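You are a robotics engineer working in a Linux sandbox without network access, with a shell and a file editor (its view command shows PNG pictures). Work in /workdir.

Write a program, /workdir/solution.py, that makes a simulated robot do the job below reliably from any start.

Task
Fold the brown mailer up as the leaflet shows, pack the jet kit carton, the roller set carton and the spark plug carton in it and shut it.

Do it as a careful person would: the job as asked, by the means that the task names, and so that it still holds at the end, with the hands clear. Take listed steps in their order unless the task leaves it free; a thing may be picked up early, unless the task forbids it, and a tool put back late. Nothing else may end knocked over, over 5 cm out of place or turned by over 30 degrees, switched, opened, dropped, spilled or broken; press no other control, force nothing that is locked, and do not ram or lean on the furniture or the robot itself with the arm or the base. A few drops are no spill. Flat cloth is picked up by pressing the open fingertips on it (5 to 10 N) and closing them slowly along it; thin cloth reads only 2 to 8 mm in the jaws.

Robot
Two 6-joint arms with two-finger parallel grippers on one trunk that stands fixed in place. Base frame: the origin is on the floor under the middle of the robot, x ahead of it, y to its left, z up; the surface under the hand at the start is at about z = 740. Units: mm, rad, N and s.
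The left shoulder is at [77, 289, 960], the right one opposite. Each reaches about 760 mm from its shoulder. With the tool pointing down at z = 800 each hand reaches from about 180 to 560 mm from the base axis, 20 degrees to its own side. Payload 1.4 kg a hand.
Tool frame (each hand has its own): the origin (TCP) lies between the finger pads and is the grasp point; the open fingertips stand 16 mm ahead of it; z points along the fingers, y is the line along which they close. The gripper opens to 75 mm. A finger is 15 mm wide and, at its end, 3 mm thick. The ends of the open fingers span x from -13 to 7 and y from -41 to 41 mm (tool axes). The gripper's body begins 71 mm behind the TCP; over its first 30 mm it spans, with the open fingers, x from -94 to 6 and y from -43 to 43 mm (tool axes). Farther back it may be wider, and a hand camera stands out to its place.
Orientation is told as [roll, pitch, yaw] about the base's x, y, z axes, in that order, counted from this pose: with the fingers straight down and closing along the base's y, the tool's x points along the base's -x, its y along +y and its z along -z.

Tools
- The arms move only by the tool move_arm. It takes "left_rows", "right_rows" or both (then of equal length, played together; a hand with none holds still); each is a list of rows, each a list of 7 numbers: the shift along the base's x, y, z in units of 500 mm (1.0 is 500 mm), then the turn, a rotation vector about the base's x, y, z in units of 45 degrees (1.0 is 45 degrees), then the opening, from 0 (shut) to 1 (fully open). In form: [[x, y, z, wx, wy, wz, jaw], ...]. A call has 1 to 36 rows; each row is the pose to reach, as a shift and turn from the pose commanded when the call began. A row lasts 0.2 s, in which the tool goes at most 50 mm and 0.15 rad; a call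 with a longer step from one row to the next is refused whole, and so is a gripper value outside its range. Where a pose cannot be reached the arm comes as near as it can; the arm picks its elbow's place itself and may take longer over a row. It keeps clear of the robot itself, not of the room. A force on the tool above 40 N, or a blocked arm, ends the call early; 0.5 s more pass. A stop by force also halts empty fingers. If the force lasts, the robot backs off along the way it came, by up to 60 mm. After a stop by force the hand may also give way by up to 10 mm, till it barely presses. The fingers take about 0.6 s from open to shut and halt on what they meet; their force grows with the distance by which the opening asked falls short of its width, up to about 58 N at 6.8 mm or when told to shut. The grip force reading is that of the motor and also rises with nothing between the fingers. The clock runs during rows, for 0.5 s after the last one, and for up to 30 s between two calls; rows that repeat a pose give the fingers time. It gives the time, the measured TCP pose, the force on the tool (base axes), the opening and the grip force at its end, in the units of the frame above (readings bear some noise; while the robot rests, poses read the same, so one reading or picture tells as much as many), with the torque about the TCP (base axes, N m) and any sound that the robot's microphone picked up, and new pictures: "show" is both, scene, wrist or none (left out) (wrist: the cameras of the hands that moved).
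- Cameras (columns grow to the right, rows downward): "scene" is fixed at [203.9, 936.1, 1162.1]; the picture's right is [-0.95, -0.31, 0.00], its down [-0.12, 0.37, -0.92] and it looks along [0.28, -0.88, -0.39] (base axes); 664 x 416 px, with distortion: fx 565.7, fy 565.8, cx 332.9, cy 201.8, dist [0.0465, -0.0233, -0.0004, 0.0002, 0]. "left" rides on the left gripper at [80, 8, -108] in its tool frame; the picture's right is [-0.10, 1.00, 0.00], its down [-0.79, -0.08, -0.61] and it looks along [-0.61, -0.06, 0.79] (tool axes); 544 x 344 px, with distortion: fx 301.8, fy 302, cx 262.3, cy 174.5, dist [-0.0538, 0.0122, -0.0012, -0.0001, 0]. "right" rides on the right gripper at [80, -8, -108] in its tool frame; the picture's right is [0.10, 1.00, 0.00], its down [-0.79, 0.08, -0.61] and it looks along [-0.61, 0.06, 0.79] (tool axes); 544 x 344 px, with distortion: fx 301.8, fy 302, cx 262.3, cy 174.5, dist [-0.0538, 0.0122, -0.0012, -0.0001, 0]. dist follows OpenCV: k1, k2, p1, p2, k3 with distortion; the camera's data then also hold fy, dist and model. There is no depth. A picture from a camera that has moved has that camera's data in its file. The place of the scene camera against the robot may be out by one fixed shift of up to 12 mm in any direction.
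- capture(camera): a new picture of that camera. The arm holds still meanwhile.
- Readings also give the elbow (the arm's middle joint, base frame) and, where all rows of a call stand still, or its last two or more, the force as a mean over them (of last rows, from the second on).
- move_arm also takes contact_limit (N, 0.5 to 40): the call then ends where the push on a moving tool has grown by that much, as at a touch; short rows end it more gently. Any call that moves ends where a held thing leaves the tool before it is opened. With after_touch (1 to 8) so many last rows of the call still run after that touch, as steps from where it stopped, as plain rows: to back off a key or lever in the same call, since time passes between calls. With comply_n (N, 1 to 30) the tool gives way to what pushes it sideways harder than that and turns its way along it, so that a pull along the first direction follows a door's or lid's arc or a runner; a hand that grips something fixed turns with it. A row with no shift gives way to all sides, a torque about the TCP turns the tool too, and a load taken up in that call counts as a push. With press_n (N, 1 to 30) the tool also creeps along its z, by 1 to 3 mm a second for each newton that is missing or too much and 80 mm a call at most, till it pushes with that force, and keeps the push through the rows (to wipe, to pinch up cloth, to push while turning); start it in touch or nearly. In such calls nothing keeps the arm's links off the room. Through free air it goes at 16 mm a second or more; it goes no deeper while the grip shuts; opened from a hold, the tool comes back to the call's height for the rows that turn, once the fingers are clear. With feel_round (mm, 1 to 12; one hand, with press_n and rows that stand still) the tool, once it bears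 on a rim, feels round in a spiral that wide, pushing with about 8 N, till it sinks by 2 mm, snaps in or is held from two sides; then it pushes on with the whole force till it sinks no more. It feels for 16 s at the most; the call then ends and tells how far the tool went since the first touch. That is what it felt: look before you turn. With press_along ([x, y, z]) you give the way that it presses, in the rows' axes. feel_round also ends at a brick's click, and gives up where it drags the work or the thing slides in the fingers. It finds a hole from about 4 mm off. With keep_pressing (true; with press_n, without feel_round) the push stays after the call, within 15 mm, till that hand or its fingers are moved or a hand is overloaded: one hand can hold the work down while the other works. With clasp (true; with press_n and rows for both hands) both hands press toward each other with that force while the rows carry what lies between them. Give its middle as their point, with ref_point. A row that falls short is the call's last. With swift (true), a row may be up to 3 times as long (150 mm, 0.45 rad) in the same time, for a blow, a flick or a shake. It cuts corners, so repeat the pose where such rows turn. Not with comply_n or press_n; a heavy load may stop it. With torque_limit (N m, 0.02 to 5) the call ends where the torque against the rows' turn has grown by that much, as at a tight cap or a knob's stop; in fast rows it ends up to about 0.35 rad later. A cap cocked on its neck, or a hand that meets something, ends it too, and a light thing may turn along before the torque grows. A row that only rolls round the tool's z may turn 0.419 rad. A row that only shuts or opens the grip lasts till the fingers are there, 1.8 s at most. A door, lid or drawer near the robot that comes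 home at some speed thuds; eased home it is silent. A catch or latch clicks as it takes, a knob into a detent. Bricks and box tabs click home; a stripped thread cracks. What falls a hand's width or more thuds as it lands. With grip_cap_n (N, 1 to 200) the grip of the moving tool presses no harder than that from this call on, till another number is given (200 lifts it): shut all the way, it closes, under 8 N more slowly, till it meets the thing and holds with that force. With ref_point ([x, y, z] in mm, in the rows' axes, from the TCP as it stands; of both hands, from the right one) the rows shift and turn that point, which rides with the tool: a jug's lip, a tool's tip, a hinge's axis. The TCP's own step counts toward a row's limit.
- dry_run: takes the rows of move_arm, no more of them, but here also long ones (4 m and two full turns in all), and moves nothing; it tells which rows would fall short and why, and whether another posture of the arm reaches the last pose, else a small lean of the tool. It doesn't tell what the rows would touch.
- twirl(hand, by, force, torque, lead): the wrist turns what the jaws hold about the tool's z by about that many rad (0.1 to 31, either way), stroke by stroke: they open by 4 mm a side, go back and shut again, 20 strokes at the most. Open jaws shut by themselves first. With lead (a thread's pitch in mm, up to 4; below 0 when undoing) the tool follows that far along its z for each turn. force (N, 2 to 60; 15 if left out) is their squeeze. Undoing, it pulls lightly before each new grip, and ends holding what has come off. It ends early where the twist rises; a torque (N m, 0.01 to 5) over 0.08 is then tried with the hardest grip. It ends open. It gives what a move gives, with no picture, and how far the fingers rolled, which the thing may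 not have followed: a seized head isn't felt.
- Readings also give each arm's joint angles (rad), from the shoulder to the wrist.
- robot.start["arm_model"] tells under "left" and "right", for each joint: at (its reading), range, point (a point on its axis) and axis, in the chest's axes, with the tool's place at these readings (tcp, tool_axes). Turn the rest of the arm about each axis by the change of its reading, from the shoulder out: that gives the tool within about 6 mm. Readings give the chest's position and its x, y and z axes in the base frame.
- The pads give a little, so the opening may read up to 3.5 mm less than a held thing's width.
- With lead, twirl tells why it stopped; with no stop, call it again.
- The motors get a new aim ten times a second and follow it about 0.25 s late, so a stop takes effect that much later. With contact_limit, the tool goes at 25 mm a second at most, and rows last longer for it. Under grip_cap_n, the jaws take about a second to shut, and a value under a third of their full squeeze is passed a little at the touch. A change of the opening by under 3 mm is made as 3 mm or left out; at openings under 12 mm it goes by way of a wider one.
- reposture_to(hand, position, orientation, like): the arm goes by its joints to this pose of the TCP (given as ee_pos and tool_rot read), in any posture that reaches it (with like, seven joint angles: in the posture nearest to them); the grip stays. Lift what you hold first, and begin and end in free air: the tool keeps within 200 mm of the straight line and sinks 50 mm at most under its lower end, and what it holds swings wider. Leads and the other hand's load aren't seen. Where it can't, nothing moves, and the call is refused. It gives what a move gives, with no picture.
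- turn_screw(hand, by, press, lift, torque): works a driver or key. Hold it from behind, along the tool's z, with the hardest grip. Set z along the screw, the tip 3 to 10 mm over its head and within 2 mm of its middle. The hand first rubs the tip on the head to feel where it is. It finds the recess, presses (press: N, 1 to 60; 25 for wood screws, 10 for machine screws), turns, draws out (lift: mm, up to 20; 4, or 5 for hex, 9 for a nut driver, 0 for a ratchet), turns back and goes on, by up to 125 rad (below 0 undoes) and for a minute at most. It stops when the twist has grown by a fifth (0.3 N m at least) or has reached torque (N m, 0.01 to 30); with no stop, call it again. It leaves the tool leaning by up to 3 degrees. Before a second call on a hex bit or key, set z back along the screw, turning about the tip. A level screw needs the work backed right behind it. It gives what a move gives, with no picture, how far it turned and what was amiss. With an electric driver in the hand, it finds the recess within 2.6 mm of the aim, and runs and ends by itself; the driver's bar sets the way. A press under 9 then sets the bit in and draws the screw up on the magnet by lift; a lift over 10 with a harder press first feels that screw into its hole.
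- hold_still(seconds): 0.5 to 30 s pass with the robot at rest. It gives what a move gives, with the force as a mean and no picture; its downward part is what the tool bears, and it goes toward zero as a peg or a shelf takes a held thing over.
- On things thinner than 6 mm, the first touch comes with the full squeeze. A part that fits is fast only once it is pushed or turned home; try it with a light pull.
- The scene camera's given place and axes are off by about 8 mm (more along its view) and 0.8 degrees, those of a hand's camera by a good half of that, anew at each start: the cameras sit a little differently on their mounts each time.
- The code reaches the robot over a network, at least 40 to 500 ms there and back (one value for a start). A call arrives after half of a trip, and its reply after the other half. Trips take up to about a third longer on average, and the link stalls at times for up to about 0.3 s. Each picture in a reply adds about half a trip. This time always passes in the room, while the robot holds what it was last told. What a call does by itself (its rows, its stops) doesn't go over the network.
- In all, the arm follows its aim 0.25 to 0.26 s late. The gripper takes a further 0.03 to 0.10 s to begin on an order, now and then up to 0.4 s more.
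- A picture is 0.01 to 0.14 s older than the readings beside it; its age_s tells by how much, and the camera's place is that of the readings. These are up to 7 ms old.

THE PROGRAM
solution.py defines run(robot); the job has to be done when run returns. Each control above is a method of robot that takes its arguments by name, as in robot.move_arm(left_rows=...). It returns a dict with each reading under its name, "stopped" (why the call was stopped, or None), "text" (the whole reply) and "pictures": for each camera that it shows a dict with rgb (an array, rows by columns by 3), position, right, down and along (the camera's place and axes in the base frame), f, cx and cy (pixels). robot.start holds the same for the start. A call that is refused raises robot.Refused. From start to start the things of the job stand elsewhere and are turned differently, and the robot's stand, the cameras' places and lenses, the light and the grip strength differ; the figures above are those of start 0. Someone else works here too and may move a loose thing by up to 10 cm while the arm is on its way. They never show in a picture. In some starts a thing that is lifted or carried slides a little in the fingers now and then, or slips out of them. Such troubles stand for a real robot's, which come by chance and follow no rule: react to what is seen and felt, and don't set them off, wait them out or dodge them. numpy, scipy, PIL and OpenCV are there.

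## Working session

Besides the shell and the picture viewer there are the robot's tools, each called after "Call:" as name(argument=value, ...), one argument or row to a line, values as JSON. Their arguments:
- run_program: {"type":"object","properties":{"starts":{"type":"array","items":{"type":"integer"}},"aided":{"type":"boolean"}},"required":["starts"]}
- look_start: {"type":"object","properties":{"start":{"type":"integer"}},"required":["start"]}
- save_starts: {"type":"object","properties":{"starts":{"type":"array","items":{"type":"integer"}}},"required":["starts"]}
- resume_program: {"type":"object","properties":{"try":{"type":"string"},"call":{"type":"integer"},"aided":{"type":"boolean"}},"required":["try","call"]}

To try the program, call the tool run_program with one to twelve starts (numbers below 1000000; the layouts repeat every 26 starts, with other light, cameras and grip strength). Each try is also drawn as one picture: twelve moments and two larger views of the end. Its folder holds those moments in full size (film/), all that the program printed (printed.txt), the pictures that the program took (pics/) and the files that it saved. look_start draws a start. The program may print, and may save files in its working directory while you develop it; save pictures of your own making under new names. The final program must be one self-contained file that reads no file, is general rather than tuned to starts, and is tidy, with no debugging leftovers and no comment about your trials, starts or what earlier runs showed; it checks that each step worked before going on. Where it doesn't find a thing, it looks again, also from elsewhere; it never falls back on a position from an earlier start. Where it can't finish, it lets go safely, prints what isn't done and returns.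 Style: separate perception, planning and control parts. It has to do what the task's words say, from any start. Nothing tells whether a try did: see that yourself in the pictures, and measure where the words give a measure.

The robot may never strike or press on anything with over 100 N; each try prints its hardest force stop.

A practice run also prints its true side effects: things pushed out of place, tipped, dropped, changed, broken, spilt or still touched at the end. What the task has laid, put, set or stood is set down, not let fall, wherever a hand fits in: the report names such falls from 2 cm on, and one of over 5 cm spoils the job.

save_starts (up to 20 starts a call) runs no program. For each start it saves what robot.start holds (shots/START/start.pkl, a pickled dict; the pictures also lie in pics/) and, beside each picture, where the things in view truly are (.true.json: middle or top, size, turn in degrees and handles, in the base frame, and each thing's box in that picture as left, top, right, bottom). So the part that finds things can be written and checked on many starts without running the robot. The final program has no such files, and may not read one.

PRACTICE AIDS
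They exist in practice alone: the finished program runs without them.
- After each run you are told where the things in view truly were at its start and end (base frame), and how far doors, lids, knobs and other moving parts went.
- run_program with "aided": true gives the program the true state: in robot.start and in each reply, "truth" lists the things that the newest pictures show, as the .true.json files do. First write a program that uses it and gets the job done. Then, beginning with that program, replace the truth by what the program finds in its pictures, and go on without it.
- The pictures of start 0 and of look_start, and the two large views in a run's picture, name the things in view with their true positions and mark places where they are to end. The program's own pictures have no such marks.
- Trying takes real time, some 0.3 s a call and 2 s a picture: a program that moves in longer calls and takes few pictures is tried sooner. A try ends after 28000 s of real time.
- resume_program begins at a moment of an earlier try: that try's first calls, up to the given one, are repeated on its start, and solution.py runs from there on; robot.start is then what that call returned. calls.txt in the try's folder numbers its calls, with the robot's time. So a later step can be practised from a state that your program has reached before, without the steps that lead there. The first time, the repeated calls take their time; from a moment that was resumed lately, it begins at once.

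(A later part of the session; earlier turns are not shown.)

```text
truly, at the start (base frame, mm): brown mailer middle [358.0, 6.0, 741.0], turned -52.0 degrees; jet kit carton middle [383.0, 313.0, 748.0], turned -104.0 degrees; brown mailer inside top [361.0, 8.0, 743.0], turned -52.0 degrees; roller set carton middle [496.0, -426.0, 749.0], turned 13.0 degrees; spark plug carton middle [366.0, -331.0, 750.0], turned -104.0 degrees; brown mailer right front ear middle [361.0, -154.0, 741.0], turned to -0.0 degrees (shut 90.0, open 0.0); brown mailer left front ear middle [203.0, 45.0, 741.0], turned to -0.0 degrees (shut 90.0, open 0.0); brown mailer right wall top middle [469.0, -135.0, 741.0], turned to 0.0 degrees (shut 90.0, open 0.0); brown mailer right outer wall middle [445.0, -104.0, 741.0], turned to 0.0 degrees (shut 90.0, open 0.0); brown mailer left outer wall middle [271.0, 115.0, 741.0], turned to 0.0 degrees (shut 90.0, open 0.0); brown mailer front wall middle [281.0, -55.0, 741.0], turned to 0.0 degrees (shut 90.0, open 0.0); brown mailer right inner wall middle [494.0, -166.0, 741.0], turned to 0.0 degrees (shut 90.0, open 0.0); brown mailer left wall top middle [246.0, 146.0, 741.0], turned to 0.0 degrees (shut 90.0, open 0.0); brown mailer left inner wall middle [221.0, 177.0, 741.0], turned to 0.0 degrees (shut 90.0, open 0.0); brown mailer left back ear middle [354.0, 166.0, 741.0], turned to 0.0 degrees (shut 90.0, open 0.0); brown mailer back wall middle [434.0, 67.0, 741.0], turned to -0.0 degrees (shut 90.0, open 0.0)
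truly, at the end (base frame, mm): brown mailer left wall top middle [368.0, 100.0, 815.0], turned to 81.0 degrees (shut 90.0, open 0.0); brown mailer right wall top middle [369.0, -101.0, 815.0], turned to 81.8 degrees (shut 90.0, open 0.0); brown mailer left front ear middle [334.0, 99.0, 777.0], turned to 89.6 degrees (shut 90.0, open 0.0); brown mailer left outer wall middle [368.0, 103.0, 778.0], turned to 89.7 degrees (shut 90.0, open 0.0); brown mailer right outer wall middle [369.0, -104.0, 778.0], turned to 89.7 degrees (shut 90.0, open 0.0); brown mailer left inner wall middle [368.0, 96.0, 780.0], turned to 98.4 degrees (shut 90.0, open 0.0); brown mailer left lid wing middle [370.0, 88.0, 785.0], turned to 97.8 degrees (shut 90.0, open 0.0); brown mailer right inner wall middle [369.0, -97.0, 780.0], turned to 97.6 degrees (shut 90.0, open 0.0); brown mailer right lid wing middle [370.0, -89.0, 785.0], turned to 97.7 degrees (shut 90.0, open 0.0); brown mailer lid middle [369.0, -1.0, 812.0], turned to 91.2 degrees (shut 90.0, open 0.0); brown mailer front wall middle [307.0, -1.0, 778.0], turned to 89.3 degrees (shut 90.0, open 0.0); brown mailer tuck flap middle [310.0, -1.0, 777.0], turned to 88.5 degrees (shut 90.0, open 0.0); brown mailer back wall middle [429.0, -1.0, 778.0], turned to 91.0 degrees (shut 90.0, open 0.0)
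truly, parts that move: brown mailer right front ear turns from 90 (shut) to 0 (open) degrees: -0 at the start, -27.9 to 148.3 on the way, 89.6 at the end; brown mailer left front ear turns from 90 (shut) to 0 (open) degrees: -0 at the start, -27.9 to 149.5 on the way, 89.6 at the end; brown mailer right wall top turns from 90 (shut) to 0 (open) degrees: 0 at the start, 0 to 99.3 on the way, 81.8 at the end; brown mailer right outer wall turns from 90 (shut) to 0 (open) degrees: 0 at the start, 0 to 90.4 on the way, 89.7 at the end; brown mailer left outer wall turns from 90 (shut) to 0 (open) degrees: 0 at the start, 0 to 90.4 on the way, 89.7 at the end; brown mailer front wall turns from 90 (shut) to 0 (open) degrees: 0 at the start, 0 to 147.1 on the way, 89.3 at the end; brown mailer right inner wall turns from 90 (shut) to 0 (open) degrees: 0 at the start, 0 to 109.7 on the way, 97.6 at the end; brown mailer left wall top turns from 90 (shut) to 0 (open) degrees: 0 at the start, 0 to 99.7 on the way, 81 at the end
The mailer is folded, packed and shut.

start 230: the program ran to its end; ended at 1202 s after 584 calls; force stops 0; side effects: none; picture: runs/068_start230/film.png
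truly, at the start (base frame, mm): brown mailer middle [341.0, -11.0, 741.0], turned -71.0 degrees; jet kit carton middle [371.0, 304.0, 748.0], turned 23.0 degrees; brown mailer inside top [345.0, -10.0, 743.0], turned -71.0 degrees; roller set carton middle [452.0, -387.0, 749.0], turned 151.0 degrees; spark plug carton middle [329.0, -368.0, 750.0], turned -143.0 degrees; brown mailer right inner wall middle [412.0, -218.0, 741.0], turned to 0.0 degrees (shut 90.0, open 0.0); brown mailer right wall top middle [400.0, -181.0, 741.0], turned to 0.0 degrees (shut 90.0, open 0.0); brown mailer right front ear middle [291.0, -163.0, 741.0], turned to -0.0 degrees (shut 90.0, open 0.0); brown mailer left outer wall middle [296.0, 121.0, 741.0], turned to 0.0 degrees (shut 90.0, open 0.0); brown mailer left front ear middle [208.0, 78.0, 741.0], turned to -0.0 degrees (shut 90.0, open 0.0); brown mailer left wall top middle [283.0, 159.0, 741.0], turned to 0.0 degrees (shut 90.0, open 0.0); brown mailer right outer wall middle [387.0, -143.0, 741.0], turned to 0.0 degrees (shut 90.0, open 0.0); brown mailer front wall middle [249.0, -43.0, 741.0], turned to 0.0 degrees (shut 90.0, open 0.0); brown mailer left inner wall middle [270.0, 196.0, 741.0], turned to 0.0 degrees (shut 90.0, open 0.0); brown mailer left back ear middle [391.0, 141.0, 741.0], turned to 0.0 degrees (shut 90.0, open 0.0); brown mailer back wall middle [434.0, 21.0, 741.0], turned to -0.0 degrees (shut 90.0, open 0.0)
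truly, at the end (base frame, mm): brown mailer left wall top middle [360.0, 100.0, 815.0], turned to 82.8 degrees (shut 90.0, open 0.0); brown mailer right wall top middle [363.0, -101.0, 815.0], turned to 81.1 degrees (shut 90.0, open 0.0); brown mailer left front ear middle [326.0, 99.0, 777.0], turned to 89.6 degrees (shut 90.0, open 0.0); brown mailer left outer wall middle [360.0, 103.0, 778.0], turned to 89.7 degrees (shut 90.0, open 0.0); brown mailer right outer wall middle [363.0, -104.0, 778.0], turned to 89.7 degrees (shut 90.0, open 0.0); brown mailer left inner wall middle [360.0, 96.0, 779.0], turned to 96.6 degrees (shut 90.0, open 0.0); brown mailer right inner wall middle [363.0, -97.0, 780.0], turned to 98.2 degrees (shut 90.0, open 0.0); brown mailer left lid wing middle [361.0, 88.0, 785.0], turned to 98.0 degrees (shut 90.0, open 0.0); brown mailer right lid wing middle [364.0, -89.0, 785.0], turned to 97.7 degrees (shut 90.0, open 0.0); brown mailer lid middle [362.0, 0.0, 812.0], turned to 91.2 degrees (shut 90.0, open 0.0); brown mailer front wall middle [300.0, -1.0, 778.0], turned to 89.3 degrees (shut 90.0, open 0.0); brown mailer tuck flap middle [303.0, -1.0, 777.0], turned to 88.5 degrees (shut 90.0, open 0.0); brown mailer back wall middle [422.0, 0.0, 778.0], turned to 91.0 degrees (shut 90.0, open 0.0)
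truly, parts that move: brown mailer right inner wall turns from 90 (shut) to 0 (open) degrees: 0 at the start, 0 to 99.7 on the way, 98.2 at the end; brown mailer right wall top turns from 90 (shut) to 0 (open) degrees: 0 at the start, 0 to 99.6 on the way, 81.1 at the end; brown mailer right front ear turns from 90 (shut) to 0 (open) degrees: -0 at the start, -27.9 to 148.8 on the way, 89.6 at the end; brown mailer left outer wall turns from 90 (shut) to 0 (open) degrees: 0 at the start, 0 to 90.3 on the way, 89.7 at the end; brown mailer left front ear turns from 90 (shut) to 0 (open) degrees: -0 at the start, -27.9 to 149.6 on the way, 89.6 at the end; brown mailer left wall top turns from 90 (shut) to 0 (open) degrees: 0 at the start, 0 to 99.6 on the way, 82.8 at the end; brown mailer right outer wall turns from 90 (shut) to 0 (open) degrees: 0 at the start, 0 to 90.4 on the way, 89.7 at the end; brown mailer front wall turns from 90 (shut) to 0 (open) degrees: 0 at the start, 0 to 146.9 on the way, 89.3 at the end
Trying again to fold in the left back ear: the left back ear does not stay folded.
Trying again to pack the spark plug carton: the spark plug carton has moved.
The mailer is folded, packed and shut.

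start 231: the program ran to its end; ended at 1219 s after 543 calls; force stops 0; side effects: none; picture: runs/068_start231/film.png
truly, at the start (base frame, mm): brown mailer middle [267.0, 151.0, 741.0], turned -48.0 degrees; jet kit carton middle [84.0, 501.0, 748.0], turned 167.0 degrees; brown mailer inside top [270.0, 154.0, 743.0], turned -48.0 degrees; roller set carton middle [547.0, -18.0, 749.0], turned -172.0 degrees; spark plug carton middle [407.0, -140.0, 750.0], turned -13.0 degrees; brown mailer right front ear middle [282.0, -8.0, 741.0], turned to -0.0 degrees (shut 90.0, open 0.0); brown mailer right outer wall middle [361.0, 48.0, 741.0], turned to 0.0 degrees (shut 90.0, open 0.0); brown mailer right wall top middle [388.0, 18.0, 741.0], turned to 0.0 degrees (shut 90.0, open 0.0); brown mailer front wall middle [195.0, 86.0, 741.0], turned to 0.0 degrees (shut 90.0, open 0.0); brown mailer right inner wall middle [415.0, -11.0, 741.0], turned to 0.0 degrees (shut 90.0, open 0.0); brown mailer left back ear middle [253.0, 311.0, 741.0], turned to 0.0 degrees (shut 90.0, open 0.0); brown mailer right back ear middle [425.0, 122.0, 741.0], turned to 0.0 degrees (shut 90.0, open 0.0); brown mailer left outer wall middle [173.0, 255.0, 741.0], turned to 0.0 degrees (shut 90.0, open 0.0); brown mailer left wall top middle [146.0, 284.0, 741.0], turned to 0.0 degrees (shut 90.0, open 0.0); brown mailer left lid wing middle [331.0, 371.0, 741.0], turned to 0.0 degrees (shut 90.0, open 0.0); brown mailer left inner wall middle [120.0, 313.0, 741.0], turned to 0.0 degrees (shut 90.0, open 0.0)
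truly, at the end (base frame, mm): brown mailer middle [371.0, 73.0, 741.0], turned -91.0 degrees; brown mailer left wall top middle [372.0, 173.0, 815.0], turned to 82.1 degrees (shut 90.0, open 0.0); brown mailer left front ear middle [338.0, 174.0, 777.0], turned to 89.6 degrees (shut 90.0, open 0.0); brown mailer left outer wall middle [372.0, 177.0, 778.0], turned to 89.7 degrees (shut 90.0, open 0.0); brown mailer left lid wing middle [373.0, 164.0, 785.0], turned to 91.5 degrees (shut 90.0, open 0.0); brown mailer left inner wall middle [372.0, 169.0, 779.0], turned to 97.3 degrees (shut 90.0, open 0.0); brown mailer lid middle [371.0, 73.0, 812.0], turned to 91.3 degrees (shut 90.0, open 0.0); brown mailer front wall middle [309.0, 74.0, 778.0], turned to 89.3 degrees (shut 90.0, open 0.0); brown mailer tuck flap middle [312.0, 74.0, 777.0], turned to 88.4 degrees (shut 90.0, open 0.0); brown mailer right wall top middle [370.0, -27.0, 815.0], turned to 81.4 degrees (shut 90.0, open 0.0); brown mailer back wall middle [432.0, 72.0, 778.0], turned to 90.9 degrees (shut 90.0, open 0.0); brown mailer right outer wall middle [370.0, -30.0, 778.0], turned to 89.7 degrees (shut 90.0, open 0.0); brown mailer right inner wall middle [370.0, -23.0, 780.0], turned to 98.0 degrees (shut 90.0, open 0.0); brown mailer right lid wing middle [371.0, -15.0, 785.0], turned to 98.2 degrees (shut 90.0, open 0.0); mailer leaflet middle [690.0, 385.0, 873.0], turned -61.0 degrees
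truly, parts that move: brown mailer right front ear turns from 90 (shut) to 0 (open) degrees: -0 at the start, -27.9 to 149 on the way, 89.6 at the end; brown mailer right outer wall turns from 90 (shut) to 0 (open) degrees: 0 at the start, 0 to 90.3 on the way, 89.7 at the end; brown mailer right wall top turns from 90 (shut) to 0 (open) degrees: 0 at the start, -0.1 to 99.3 on the way, 81.4 at the end; brown mailer front wall turns from 90 (shut) to 0 (open) degrees: 0 at the start, 0 to 147.1 on the way, 89.3 at the end; brown mailer right inner wall turns from 90 (shut) to 0 (open) degrees: 0 at the start, 0 to 109.6 on the way, 98 at the end; brown mailer left back ear turns from 90 (shut) to 0 (open) degrees: 0 at the start, -0.8 to 160.3 on the way, 89.6 at the end; brown mailer right back ear turns from 90 (shut) to 0 (open) degrees: 0 at the start, -1 to 161.1 on the way, 89.6 at the end; brown mailer left outer wall turns from 90 (shut) to 0 (open) degrees: 0 at the start, 0 to 90.3 on the way, 89.7 at the end
Trying again to pack the jet kit carton: the jet kit carton has moved.
The mailer is folded, packed and shut.

start 232: the program ran to its end; ended at 1306 s after 604 calls; force stops 1, the hardest at 40 N; side effects: none; picture: runs/068_start232/film.png
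truly, at the start (base frame, mm): brown mailer middle [322.0, 21.0, 741.0], turned -55.0 degrees; jet kit carton middle [279.0, 358.0, 748.0], turned -135.0 degrees; brown mailer inside top [325.0, 23.0, 743.0], turned -55.0 degrees; roller set carton middle [411.0, -330.0, 749.0], turned -63.0 degrees; spark plug carton middle [257.0, -317.0, 750.0], turned 74.0 degrees; brown mailer right front ear middle [315.0, -139.0, 741.0], turned to -0.0 degrees (shut 90.0, open 0.0); brown mailer left outer wall middle [242.0, 136.0, 741.0], turned to 0.0 degrees (shut 90.0, open 0.0); brown mailer right outer wall middle [402.0, -94.0, 741.0], turned to 0.0 degrees (shut 90.0, open 0.0); brown mailer front wall middle [242.0, -34.0, 741.0], turned to 0.0 degrees (shut 90.0, open 0.0); brown mailer left wall top middle [220.0, 169.0, 741.0], turned to 0.0 degrees (shut 90.0, open 0.0); brown mailer right wall top middle [424.0, -127.0, 741.0], turned to 0.0 degrees (shut 90.0, open 0.0); brown mailer left front ear middle [170.0, 71.0, 741.0], turned to -0.0 degrees (shut 90.0, open 0.0); brown mailer right inner wall middle [447.0, -159.0, 741.0], turned to 0.0 degrees (shut 90.0, open 0.0); brown mailer left back ear middle [329.0, 181.0, 741.0], turned to 0.0 degrees (shut 90.0, open 0.0); brown mailer left inner wall middle [197.0, 201.0, 741.0], turned to 0.0 degrees (shut 90.0, open 0.0); brown mailer back wall middle [403.0, 77.0, 741.0], turned to -0.0 degrees (shut 90.0, open 0.0)
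truly, at the end (base frame, mm): brown mailer right wall top middle [369.0, -107.0, 815.0], turned to 82.0 degrees (shut 90.0, open 0.0); brown mailer left wall top middle [368.0, 93.0, 815.0], turned to 81.3 degrees (shut 90.0, open 0.0); brown mailer right front ear middle [335.0, -107.0, 777.0], turned to 89.6 degrees (shut 90.0, open 0.0); brown mailer right outer wall middle [369.0, -110.0, 778.0], turned to 89.7 degrees (shut 90.0, open 0.0); brown mailer right inner wall middle [369.0, -103.0, 779.0], turned to 97.3 degrees (shut 90.0, open 0.0); brown mailer right lid wing middle [370.0, -95.0, 785.0], turned to 97.3 degrees (shut 90.0, open 0.0); brown mailer left front ear middle [334.0, 93.0, 777.0], turned to 89.6 degrees (shut 90.0, open 0.0); brown mailer left outer wall middle [368.0, 97.0, 778.0], turned to 89.7 degrees (shut 90.0, open 0.0); brown mailer left inner wall middle [368.0, 90.0, 780.0], turned to 98.1 degrees (shut 90.0, open 0.0); brown mailer left lid wing middle [370.0, 81.0, 785.0], turned to 98.1 degrees (shut 90.0, open 0.0); brown mailer lid middle [369.0, -7.0, 812.0], turned to 91.3 degrees (shut 90.0, open 0.0); brown mailer front wall middle [307.0, -7.0, 778.0], turned to 89.3 degrees (shut 90.0, open 0.0); brown mailer tuck flap middle [310.0, -7.0, 777.0], turned to 88.4 degrees (shut 90.0, open 0.0); brown mailer back wall middle [430.0, -7.0, 778.0], turned to 90.9 degrees (shut 90.0, open 0.0)
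truly, parts that move: brown mailer right front ear turns from 90 (shut) to 0 (open) degrees: -0 at the start, -27.9 to 148.6 on the way, 89.6 at the end; brown mailer left outer wall turns from 90 (shut) to 0 (open) degrees: 0 at the start, 0 to 90.4 on the way, 89.7 at the end; brown mailer right outer wall turns from 90 (shut) to 0 (open) degrees: 0 at the start, 0 to 90.4 on the way, 89.7 at the end; brown mailer front wall turns from 90 (shut) to 0 (open) degrees: 0 at the start, 0 to 147.1 on the way, 89.3 at the end; brown mailer left wall top turns from 90 (shut) to 0 (open) degrees: 0 at the start, 0 to 99.7 on the way, 81.3 at the end; brown mailer right wall top turns from 90 (shut) to 0 (open) degrees: 0 at the start, 0 to 99.6 on the way, 82 at the end; brown mailer left front ear turns from 90 (shut) to 0 (open) degrees: -0 at the start, -27.9 to 146.8 on the way, 89.6 at the end; brown mailer right inner wall turns from 90 (shut) to 0 (open) degrees: 0 at the start, 0 to 109.5 on the way, 97.3 at the end
Trying again to bring the blank within reach: the hand missed the roller set carton.
Trying again to bring the blank within reach: the roller set carton has moved.
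Trying again to bring the blank within reach: the roller set carton has moved.
Trying again to fold in the left back ear: stopped in row 5 (left hand): the force on the tool passed its limit at 40 N (the readings are from after the stop); the commanded pose is now the measured one.
The mailer is folded, packed and shut.
```

```bash
cd /workdir && ls && cmp solution.py tmp/v1.py && wc solution.py && ls -d runs/068* tries/068* 2>/dev/null | head -20
```

```text
__pycache__
build.py
cal.py
det.py
dev.py
ed.py
ev.py
film.py
g1.py
g2.py
g3.py
g4.py
geo.py
harness.py
jumps.py
main.py
mock.py
mockall.sh
mv.py
ov.py
ov.sh
pics
pk.py
plot.py
runs
shots
solution.py
src
start0
steps.py
t1.py
t10.py
t11.py
t12.py
t13.py
t14.py
t15.py
t16.py
t17.py
t18.py
t19.py
t2.py
t20.py
t21.py
t22.py
t23.py
t24.py
t25.py
t26.py
t3.py
t4.py
t5.py
t6.py
t7.py
t8.py
t9.py
tab.py
tmp
tools.py
vis.py
vw.py
x.py
  2478  13867 124473 solution.py
runs/068_start208
runs/068_start210
runs/068_start212
runs/068_start213
runs/068_start217
runs/068_start218
runs/068_start221
runs/068_start222
runs/068_start224
runs/068_start230
runs/068_start231
runs/068_start232
```

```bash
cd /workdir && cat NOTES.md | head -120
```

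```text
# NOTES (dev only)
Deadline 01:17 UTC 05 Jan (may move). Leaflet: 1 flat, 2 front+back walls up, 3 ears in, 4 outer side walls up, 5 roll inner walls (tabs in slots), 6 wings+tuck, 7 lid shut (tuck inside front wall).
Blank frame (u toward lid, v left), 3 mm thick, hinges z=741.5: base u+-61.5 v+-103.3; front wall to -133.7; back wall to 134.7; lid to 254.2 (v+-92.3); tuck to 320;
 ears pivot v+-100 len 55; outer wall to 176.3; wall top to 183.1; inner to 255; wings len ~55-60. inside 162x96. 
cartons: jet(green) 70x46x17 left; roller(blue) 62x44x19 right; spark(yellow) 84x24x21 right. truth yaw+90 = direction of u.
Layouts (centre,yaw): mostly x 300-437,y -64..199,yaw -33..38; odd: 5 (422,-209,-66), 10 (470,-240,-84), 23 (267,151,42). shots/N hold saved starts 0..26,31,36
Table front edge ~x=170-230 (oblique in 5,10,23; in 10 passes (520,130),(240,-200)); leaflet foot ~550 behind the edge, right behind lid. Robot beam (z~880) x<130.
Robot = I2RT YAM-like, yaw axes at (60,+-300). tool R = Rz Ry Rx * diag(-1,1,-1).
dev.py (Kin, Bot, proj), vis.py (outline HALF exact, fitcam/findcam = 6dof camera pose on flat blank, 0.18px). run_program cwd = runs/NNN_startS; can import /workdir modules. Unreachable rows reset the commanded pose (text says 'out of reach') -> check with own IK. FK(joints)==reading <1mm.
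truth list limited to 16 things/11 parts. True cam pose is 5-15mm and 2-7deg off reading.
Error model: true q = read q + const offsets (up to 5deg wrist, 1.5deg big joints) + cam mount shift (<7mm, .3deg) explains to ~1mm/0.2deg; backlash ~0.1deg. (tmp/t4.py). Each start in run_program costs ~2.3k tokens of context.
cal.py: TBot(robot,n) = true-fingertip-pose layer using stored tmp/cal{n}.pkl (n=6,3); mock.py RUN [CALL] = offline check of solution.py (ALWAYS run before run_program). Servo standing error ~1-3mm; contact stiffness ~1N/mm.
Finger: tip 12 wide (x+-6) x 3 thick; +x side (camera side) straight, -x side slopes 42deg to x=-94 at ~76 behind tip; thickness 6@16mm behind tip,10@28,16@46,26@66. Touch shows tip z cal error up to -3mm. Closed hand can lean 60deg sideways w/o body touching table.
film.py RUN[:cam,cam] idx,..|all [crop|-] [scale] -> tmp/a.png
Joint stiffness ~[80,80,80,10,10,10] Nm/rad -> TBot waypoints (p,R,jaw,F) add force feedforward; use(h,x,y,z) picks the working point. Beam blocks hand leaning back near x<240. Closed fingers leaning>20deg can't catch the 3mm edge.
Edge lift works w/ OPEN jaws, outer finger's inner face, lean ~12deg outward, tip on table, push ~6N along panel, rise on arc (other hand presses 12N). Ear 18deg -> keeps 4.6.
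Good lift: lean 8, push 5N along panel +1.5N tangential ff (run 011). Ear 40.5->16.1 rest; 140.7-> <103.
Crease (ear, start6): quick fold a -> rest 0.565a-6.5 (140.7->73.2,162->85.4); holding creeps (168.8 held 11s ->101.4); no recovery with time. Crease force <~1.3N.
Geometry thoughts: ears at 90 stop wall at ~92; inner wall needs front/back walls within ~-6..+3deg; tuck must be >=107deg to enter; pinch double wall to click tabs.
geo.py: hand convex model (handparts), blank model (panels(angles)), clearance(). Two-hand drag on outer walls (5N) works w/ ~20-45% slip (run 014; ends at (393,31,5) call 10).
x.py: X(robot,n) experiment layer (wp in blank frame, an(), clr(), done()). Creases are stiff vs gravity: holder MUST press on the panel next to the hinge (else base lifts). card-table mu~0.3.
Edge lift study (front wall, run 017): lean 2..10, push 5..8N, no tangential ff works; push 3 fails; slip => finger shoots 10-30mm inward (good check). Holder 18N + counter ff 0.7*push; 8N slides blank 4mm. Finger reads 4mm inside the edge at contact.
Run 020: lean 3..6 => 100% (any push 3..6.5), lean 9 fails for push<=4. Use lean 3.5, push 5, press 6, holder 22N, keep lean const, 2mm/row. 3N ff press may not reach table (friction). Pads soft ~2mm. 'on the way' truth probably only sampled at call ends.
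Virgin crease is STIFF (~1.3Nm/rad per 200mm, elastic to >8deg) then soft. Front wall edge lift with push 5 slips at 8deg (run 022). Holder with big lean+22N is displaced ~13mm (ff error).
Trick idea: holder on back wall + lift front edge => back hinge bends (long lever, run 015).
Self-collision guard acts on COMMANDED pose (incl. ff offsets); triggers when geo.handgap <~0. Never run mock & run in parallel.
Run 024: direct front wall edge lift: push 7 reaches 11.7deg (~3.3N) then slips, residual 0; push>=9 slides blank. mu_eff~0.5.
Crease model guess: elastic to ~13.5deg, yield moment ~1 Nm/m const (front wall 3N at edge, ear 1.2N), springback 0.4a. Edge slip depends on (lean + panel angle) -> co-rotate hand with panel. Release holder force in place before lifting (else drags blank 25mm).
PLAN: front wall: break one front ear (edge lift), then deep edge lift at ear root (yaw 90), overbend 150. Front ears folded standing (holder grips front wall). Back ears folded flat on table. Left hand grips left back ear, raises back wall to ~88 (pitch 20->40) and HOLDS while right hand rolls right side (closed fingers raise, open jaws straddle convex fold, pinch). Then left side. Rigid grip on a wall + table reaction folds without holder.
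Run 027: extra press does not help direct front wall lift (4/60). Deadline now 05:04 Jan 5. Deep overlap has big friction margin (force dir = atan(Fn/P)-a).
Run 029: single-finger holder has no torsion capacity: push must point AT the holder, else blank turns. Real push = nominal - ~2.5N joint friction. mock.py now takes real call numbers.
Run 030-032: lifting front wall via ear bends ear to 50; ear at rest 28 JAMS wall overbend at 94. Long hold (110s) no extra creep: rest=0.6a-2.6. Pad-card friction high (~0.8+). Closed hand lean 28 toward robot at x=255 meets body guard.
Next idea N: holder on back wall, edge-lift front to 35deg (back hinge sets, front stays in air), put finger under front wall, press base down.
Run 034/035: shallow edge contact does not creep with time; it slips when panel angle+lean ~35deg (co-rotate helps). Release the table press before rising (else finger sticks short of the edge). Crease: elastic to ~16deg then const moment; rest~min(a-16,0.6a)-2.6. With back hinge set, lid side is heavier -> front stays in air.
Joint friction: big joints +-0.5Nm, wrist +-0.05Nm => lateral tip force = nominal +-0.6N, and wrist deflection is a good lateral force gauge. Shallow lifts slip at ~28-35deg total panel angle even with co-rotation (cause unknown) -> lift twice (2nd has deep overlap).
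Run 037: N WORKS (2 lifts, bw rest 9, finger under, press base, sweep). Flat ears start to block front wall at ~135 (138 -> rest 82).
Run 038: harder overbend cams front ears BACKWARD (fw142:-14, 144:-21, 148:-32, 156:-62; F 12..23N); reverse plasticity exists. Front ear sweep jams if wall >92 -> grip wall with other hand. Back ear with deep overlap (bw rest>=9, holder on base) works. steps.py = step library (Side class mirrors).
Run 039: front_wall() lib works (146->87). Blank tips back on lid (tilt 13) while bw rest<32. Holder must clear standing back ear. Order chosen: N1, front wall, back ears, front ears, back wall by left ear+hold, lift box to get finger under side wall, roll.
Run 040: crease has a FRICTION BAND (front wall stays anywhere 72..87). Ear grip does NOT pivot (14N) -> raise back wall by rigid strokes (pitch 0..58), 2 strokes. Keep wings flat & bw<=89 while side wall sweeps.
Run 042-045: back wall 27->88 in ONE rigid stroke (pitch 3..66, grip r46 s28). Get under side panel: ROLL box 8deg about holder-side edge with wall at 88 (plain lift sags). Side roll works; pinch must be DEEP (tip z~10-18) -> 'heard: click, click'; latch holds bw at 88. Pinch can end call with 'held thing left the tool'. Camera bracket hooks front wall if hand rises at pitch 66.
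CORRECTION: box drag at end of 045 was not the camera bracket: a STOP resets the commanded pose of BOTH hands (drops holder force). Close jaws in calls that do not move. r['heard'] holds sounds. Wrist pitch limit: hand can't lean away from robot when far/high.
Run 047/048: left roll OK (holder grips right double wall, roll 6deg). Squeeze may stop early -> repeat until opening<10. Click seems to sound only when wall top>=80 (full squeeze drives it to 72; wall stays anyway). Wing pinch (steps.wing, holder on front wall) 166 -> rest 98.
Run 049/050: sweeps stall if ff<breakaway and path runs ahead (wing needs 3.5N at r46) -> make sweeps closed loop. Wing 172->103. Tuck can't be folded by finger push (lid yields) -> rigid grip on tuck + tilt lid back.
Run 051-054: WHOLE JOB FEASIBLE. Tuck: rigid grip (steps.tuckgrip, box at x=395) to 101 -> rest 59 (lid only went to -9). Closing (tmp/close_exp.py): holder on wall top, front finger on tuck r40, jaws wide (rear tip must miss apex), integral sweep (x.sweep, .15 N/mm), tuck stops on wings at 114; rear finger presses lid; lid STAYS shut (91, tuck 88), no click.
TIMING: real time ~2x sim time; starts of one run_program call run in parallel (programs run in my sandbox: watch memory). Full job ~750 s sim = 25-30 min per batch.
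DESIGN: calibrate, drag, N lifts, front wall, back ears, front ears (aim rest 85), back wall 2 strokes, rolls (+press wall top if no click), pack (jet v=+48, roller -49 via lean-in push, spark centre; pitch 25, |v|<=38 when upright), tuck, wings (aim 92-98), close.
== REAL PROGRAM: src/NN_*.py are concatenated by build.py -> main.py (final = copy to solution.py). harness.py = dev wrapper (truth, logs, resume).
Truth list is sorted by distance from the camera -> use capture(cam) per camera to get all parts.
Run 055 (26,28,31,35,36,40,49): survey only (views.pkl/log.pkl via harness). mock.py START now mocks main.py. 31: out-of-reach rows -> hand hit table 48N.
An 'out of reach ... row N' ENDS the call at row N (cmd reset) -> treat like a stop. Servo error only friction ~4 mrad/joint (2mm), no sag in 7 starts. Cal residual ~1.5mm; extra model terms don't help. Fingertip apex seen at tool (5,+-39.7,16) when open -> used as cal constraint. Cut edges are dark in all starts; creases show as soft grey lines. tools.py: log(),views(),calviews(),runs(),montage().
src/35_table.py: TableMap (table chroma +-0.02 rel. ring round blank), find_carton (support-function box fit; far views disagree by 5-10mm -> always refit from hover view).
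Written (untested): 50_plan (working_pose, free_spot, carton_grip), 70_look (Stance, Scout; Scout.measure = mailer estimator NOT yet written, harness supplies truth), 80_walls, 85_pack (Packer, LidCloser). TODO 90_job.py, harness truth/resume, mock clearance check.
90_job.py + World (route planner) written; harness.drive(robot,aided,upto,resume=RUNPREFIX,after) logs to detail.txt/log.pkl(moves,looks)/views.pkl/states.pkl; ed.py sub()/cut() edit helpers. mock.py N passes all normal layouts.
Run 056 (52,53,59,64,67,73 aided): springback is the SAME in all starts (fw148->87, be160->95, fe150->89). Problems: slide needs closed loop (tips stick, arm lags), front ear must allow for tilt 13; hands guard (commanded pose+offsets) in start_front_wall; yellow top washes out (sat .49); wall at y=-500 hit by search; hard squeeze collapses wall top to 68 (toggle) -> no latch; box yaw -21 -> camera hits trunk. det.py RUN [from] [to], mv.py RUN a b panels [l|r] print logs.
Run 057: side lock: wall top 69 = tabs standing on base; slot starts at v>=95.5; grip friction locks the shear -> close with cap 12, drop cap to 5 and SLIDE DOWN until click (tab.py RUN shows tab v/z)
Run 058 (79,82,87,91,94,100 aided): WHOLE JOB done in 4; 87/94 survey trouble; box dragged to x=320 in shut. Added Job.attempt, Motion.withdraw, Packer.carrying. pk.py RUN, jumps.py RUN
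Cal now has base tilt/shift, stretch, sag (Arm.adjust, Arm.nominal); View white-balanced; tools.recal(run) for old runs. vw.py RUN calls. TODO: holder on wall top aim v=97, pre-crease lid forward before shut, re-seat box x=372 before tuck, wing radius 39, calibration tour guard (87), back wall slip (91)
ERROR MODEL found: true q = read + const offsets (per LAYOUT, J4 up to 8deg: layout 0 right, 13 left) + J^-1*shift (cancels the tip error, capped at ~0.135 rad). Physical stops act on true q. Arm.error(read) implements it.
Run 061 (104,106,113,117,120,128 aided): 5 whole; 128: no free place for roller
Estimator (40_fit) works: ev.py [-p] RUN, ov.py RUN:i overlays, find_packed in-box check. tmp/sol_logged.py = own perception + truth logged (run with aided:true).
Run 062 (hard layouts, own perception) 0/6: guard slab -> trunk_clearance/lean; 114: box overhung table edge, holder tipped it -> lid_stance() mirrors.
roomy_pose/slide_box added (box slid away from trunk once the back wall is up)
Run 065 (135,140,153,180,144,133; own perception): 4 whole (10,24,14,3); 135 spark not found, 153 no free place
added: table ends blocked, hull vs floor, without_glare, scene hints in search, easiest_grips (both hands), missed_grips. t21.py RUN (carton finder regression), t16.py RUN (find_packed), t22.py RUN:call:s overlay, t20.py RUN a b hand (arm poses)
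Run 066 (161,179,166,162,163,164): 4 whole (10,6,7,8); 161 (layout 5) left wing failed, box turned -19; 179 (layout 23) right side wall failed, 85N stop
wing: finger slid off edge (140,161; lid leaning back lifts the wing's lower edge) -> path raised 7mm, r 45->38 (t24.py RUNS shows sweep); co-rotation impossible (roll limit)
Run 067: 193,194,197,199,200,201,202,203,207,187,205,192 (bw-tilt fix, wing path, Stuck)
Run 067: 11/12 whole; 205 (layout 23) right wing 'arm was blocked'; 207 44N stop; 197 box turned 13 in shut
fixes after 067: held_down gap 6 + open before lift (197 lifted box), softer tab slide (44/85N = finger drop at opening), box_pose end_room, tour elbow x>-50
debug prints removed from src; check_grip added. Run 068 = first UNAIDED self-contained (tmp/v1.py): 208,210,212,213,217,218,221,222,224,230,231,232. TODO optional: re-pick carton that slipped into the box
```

```bash
cd /workdir && ls runs/068_start208 runs/068_start208/film; for d in runs/068_*; do echo "== $d"; cat $d/printed.txt | head -12; tail -1 $d/calls.txt | cut -c1-100; done
```

```text
runs/068_start208:
calls.txt
film
film.png
pics
printed.txt
solution.py

runs/068_start208/film:
00_0s.png
01_39s.png
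02_100s.png
03_164s.png
04_270s.png
05_378s.png
06_505s.png
07_582s.png
08_700s.png
09_872s.png
10_970s.png
11_1077s.png
== runs/068_start208
The mailer is folded, packed and shut.
512 1076.5 s move_arm
== runs/068_start210
Trying again to pack the jet kit carton: the jet kit carton has moved.
The mailer is folded, packed and shut.
518 1275.6 s move_arm
== runs/068_start212
The mailer is folded, packed and shut.
531 1191.8 s move_arm
== runs/068_start213
Trying again to pack the roller set carton: the hand missed the roller set carton.
Trying again to pack the roller set carton: the roller set carton has moved.
The mailer is folded, packed and shut.
547 1098.2 s move_arm
== runs/068_start217
The mailer is folded, packed and shut.
531 1194.1 s move_arm
== runs/068_start218
The mailer is folded, packed and shut.
549 1101.1 s move_arm
== runs/068_start221
Trying again to pack the spark plug carton: stopped in row 8 (right hand): the held thing left the tool; the commanded pose is now the measured one.
Trying again to pack the spark plug carton: the spark plug carton has moved.
The mailer is folded, packed and shut.
534 1075.0 s move_arm
== runs/068_start222
The mailer is folded, packed and shut.
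503 977.3 s move_arm
== runs/068_start224
The mailer is folded, packed and shut.
506 1014.5 s move_arm
== runs/068_start230
Trying again to fold in the left back ear: the left back ear does not stay folded.
Trying again to pack the spark plug carton: the spark plug carton has moved.
The mailer is folded, packed and shut.
584 1201.8 s move_arm
== runs/068_start231
Trying again to pack the jet kit carton: the jet kit carton has moved.
The mailer is folded, packed and shut.
543 1218.6 s move_arm
== runs/068_start232
Trying again to bring the blank within reach: the hand missed the roller set carton.
Trying again to bring the blank within reach: the roller set carton has moved.
Trying again to bring the blank within reach: the roller set carton has moved.
Trying again to fold in the left back ear: stopped in row 5 (left hand): the force on the tool passed its limit at 40 N (the readings are from after the stop); the commanded pose is now the measured one.
The mailer is folded, packed and shut.
604 1305.9 s move_arm
```

```bash
cd /workdir && cat film.py; wc -l src/*
```

```text
import sys,glob,cv2,numpy as np,pickle
# film.py RUN [idx,...] [crop x0,y0,x1,y1] [scale] : montage of film frames;  RUN:cam for program pictures
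run=sys.argv[1]
if ':' in run:
    run,cam=run.split(':'); fs=sorted(sum([glob.glob(f'runs/{run}/pics/*_{c}.png') for c in cam.split(',')],[]))
else: fs=sorted(glob.glob(f'runs/{run}/film/*.png'))
idx=[int(i) for i in sys.argv[2].split(',')] if len(sys.argv)>2 and sys.argv[2]!='all' else range(len(fs))
ims=[]
for i in idx:
    im=cv2.imread(fs[i])
    if len(sys.argv)>3 and sys.argv[3]!='-':
        a=list(map(int,sys.argv[3].split(','))); im=im[a[1]:a[3],a[0]:a[2]]
    k=float(sys.argv[4]) if len(sys.argv)>4 else 1
    im=cv2.resize(im,None,fx=k,fy=k,interpolation=cv2.INTER_CUBIC if k>1 else cv2.INTER_AREA)
    if ims: im=cv2.resize(im,ims[0].shape[1::-1])
    cv2.putText(im,fs[i].split('/')[-1][:-4],(3,14),0,.5,(0,0,255),1); ims.append(im)
n=max(1,min(len(ims),1700//ims[0].shape[1]))
while len(ims)%n: ims.append(0*ims[0])
cv2.imwrite('tmp/a.png',np.vstack([np.hstack(ims[i:i+n]) for i in range(0,len(ims),n)]))
   118 src/10_head.py
   198 src/20_arm.py
   100 src/25_things.py
   217 src/30_view.py
   193 src/35_table.py
   210 src/40_fit.py
   240 src/50_plan.py
   243 src/60_control.py
   177 src/70_look.py
   353 src/80_walls.py
   264 src/85_pack.py
   165 src/90_job.py
  2478 total
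```

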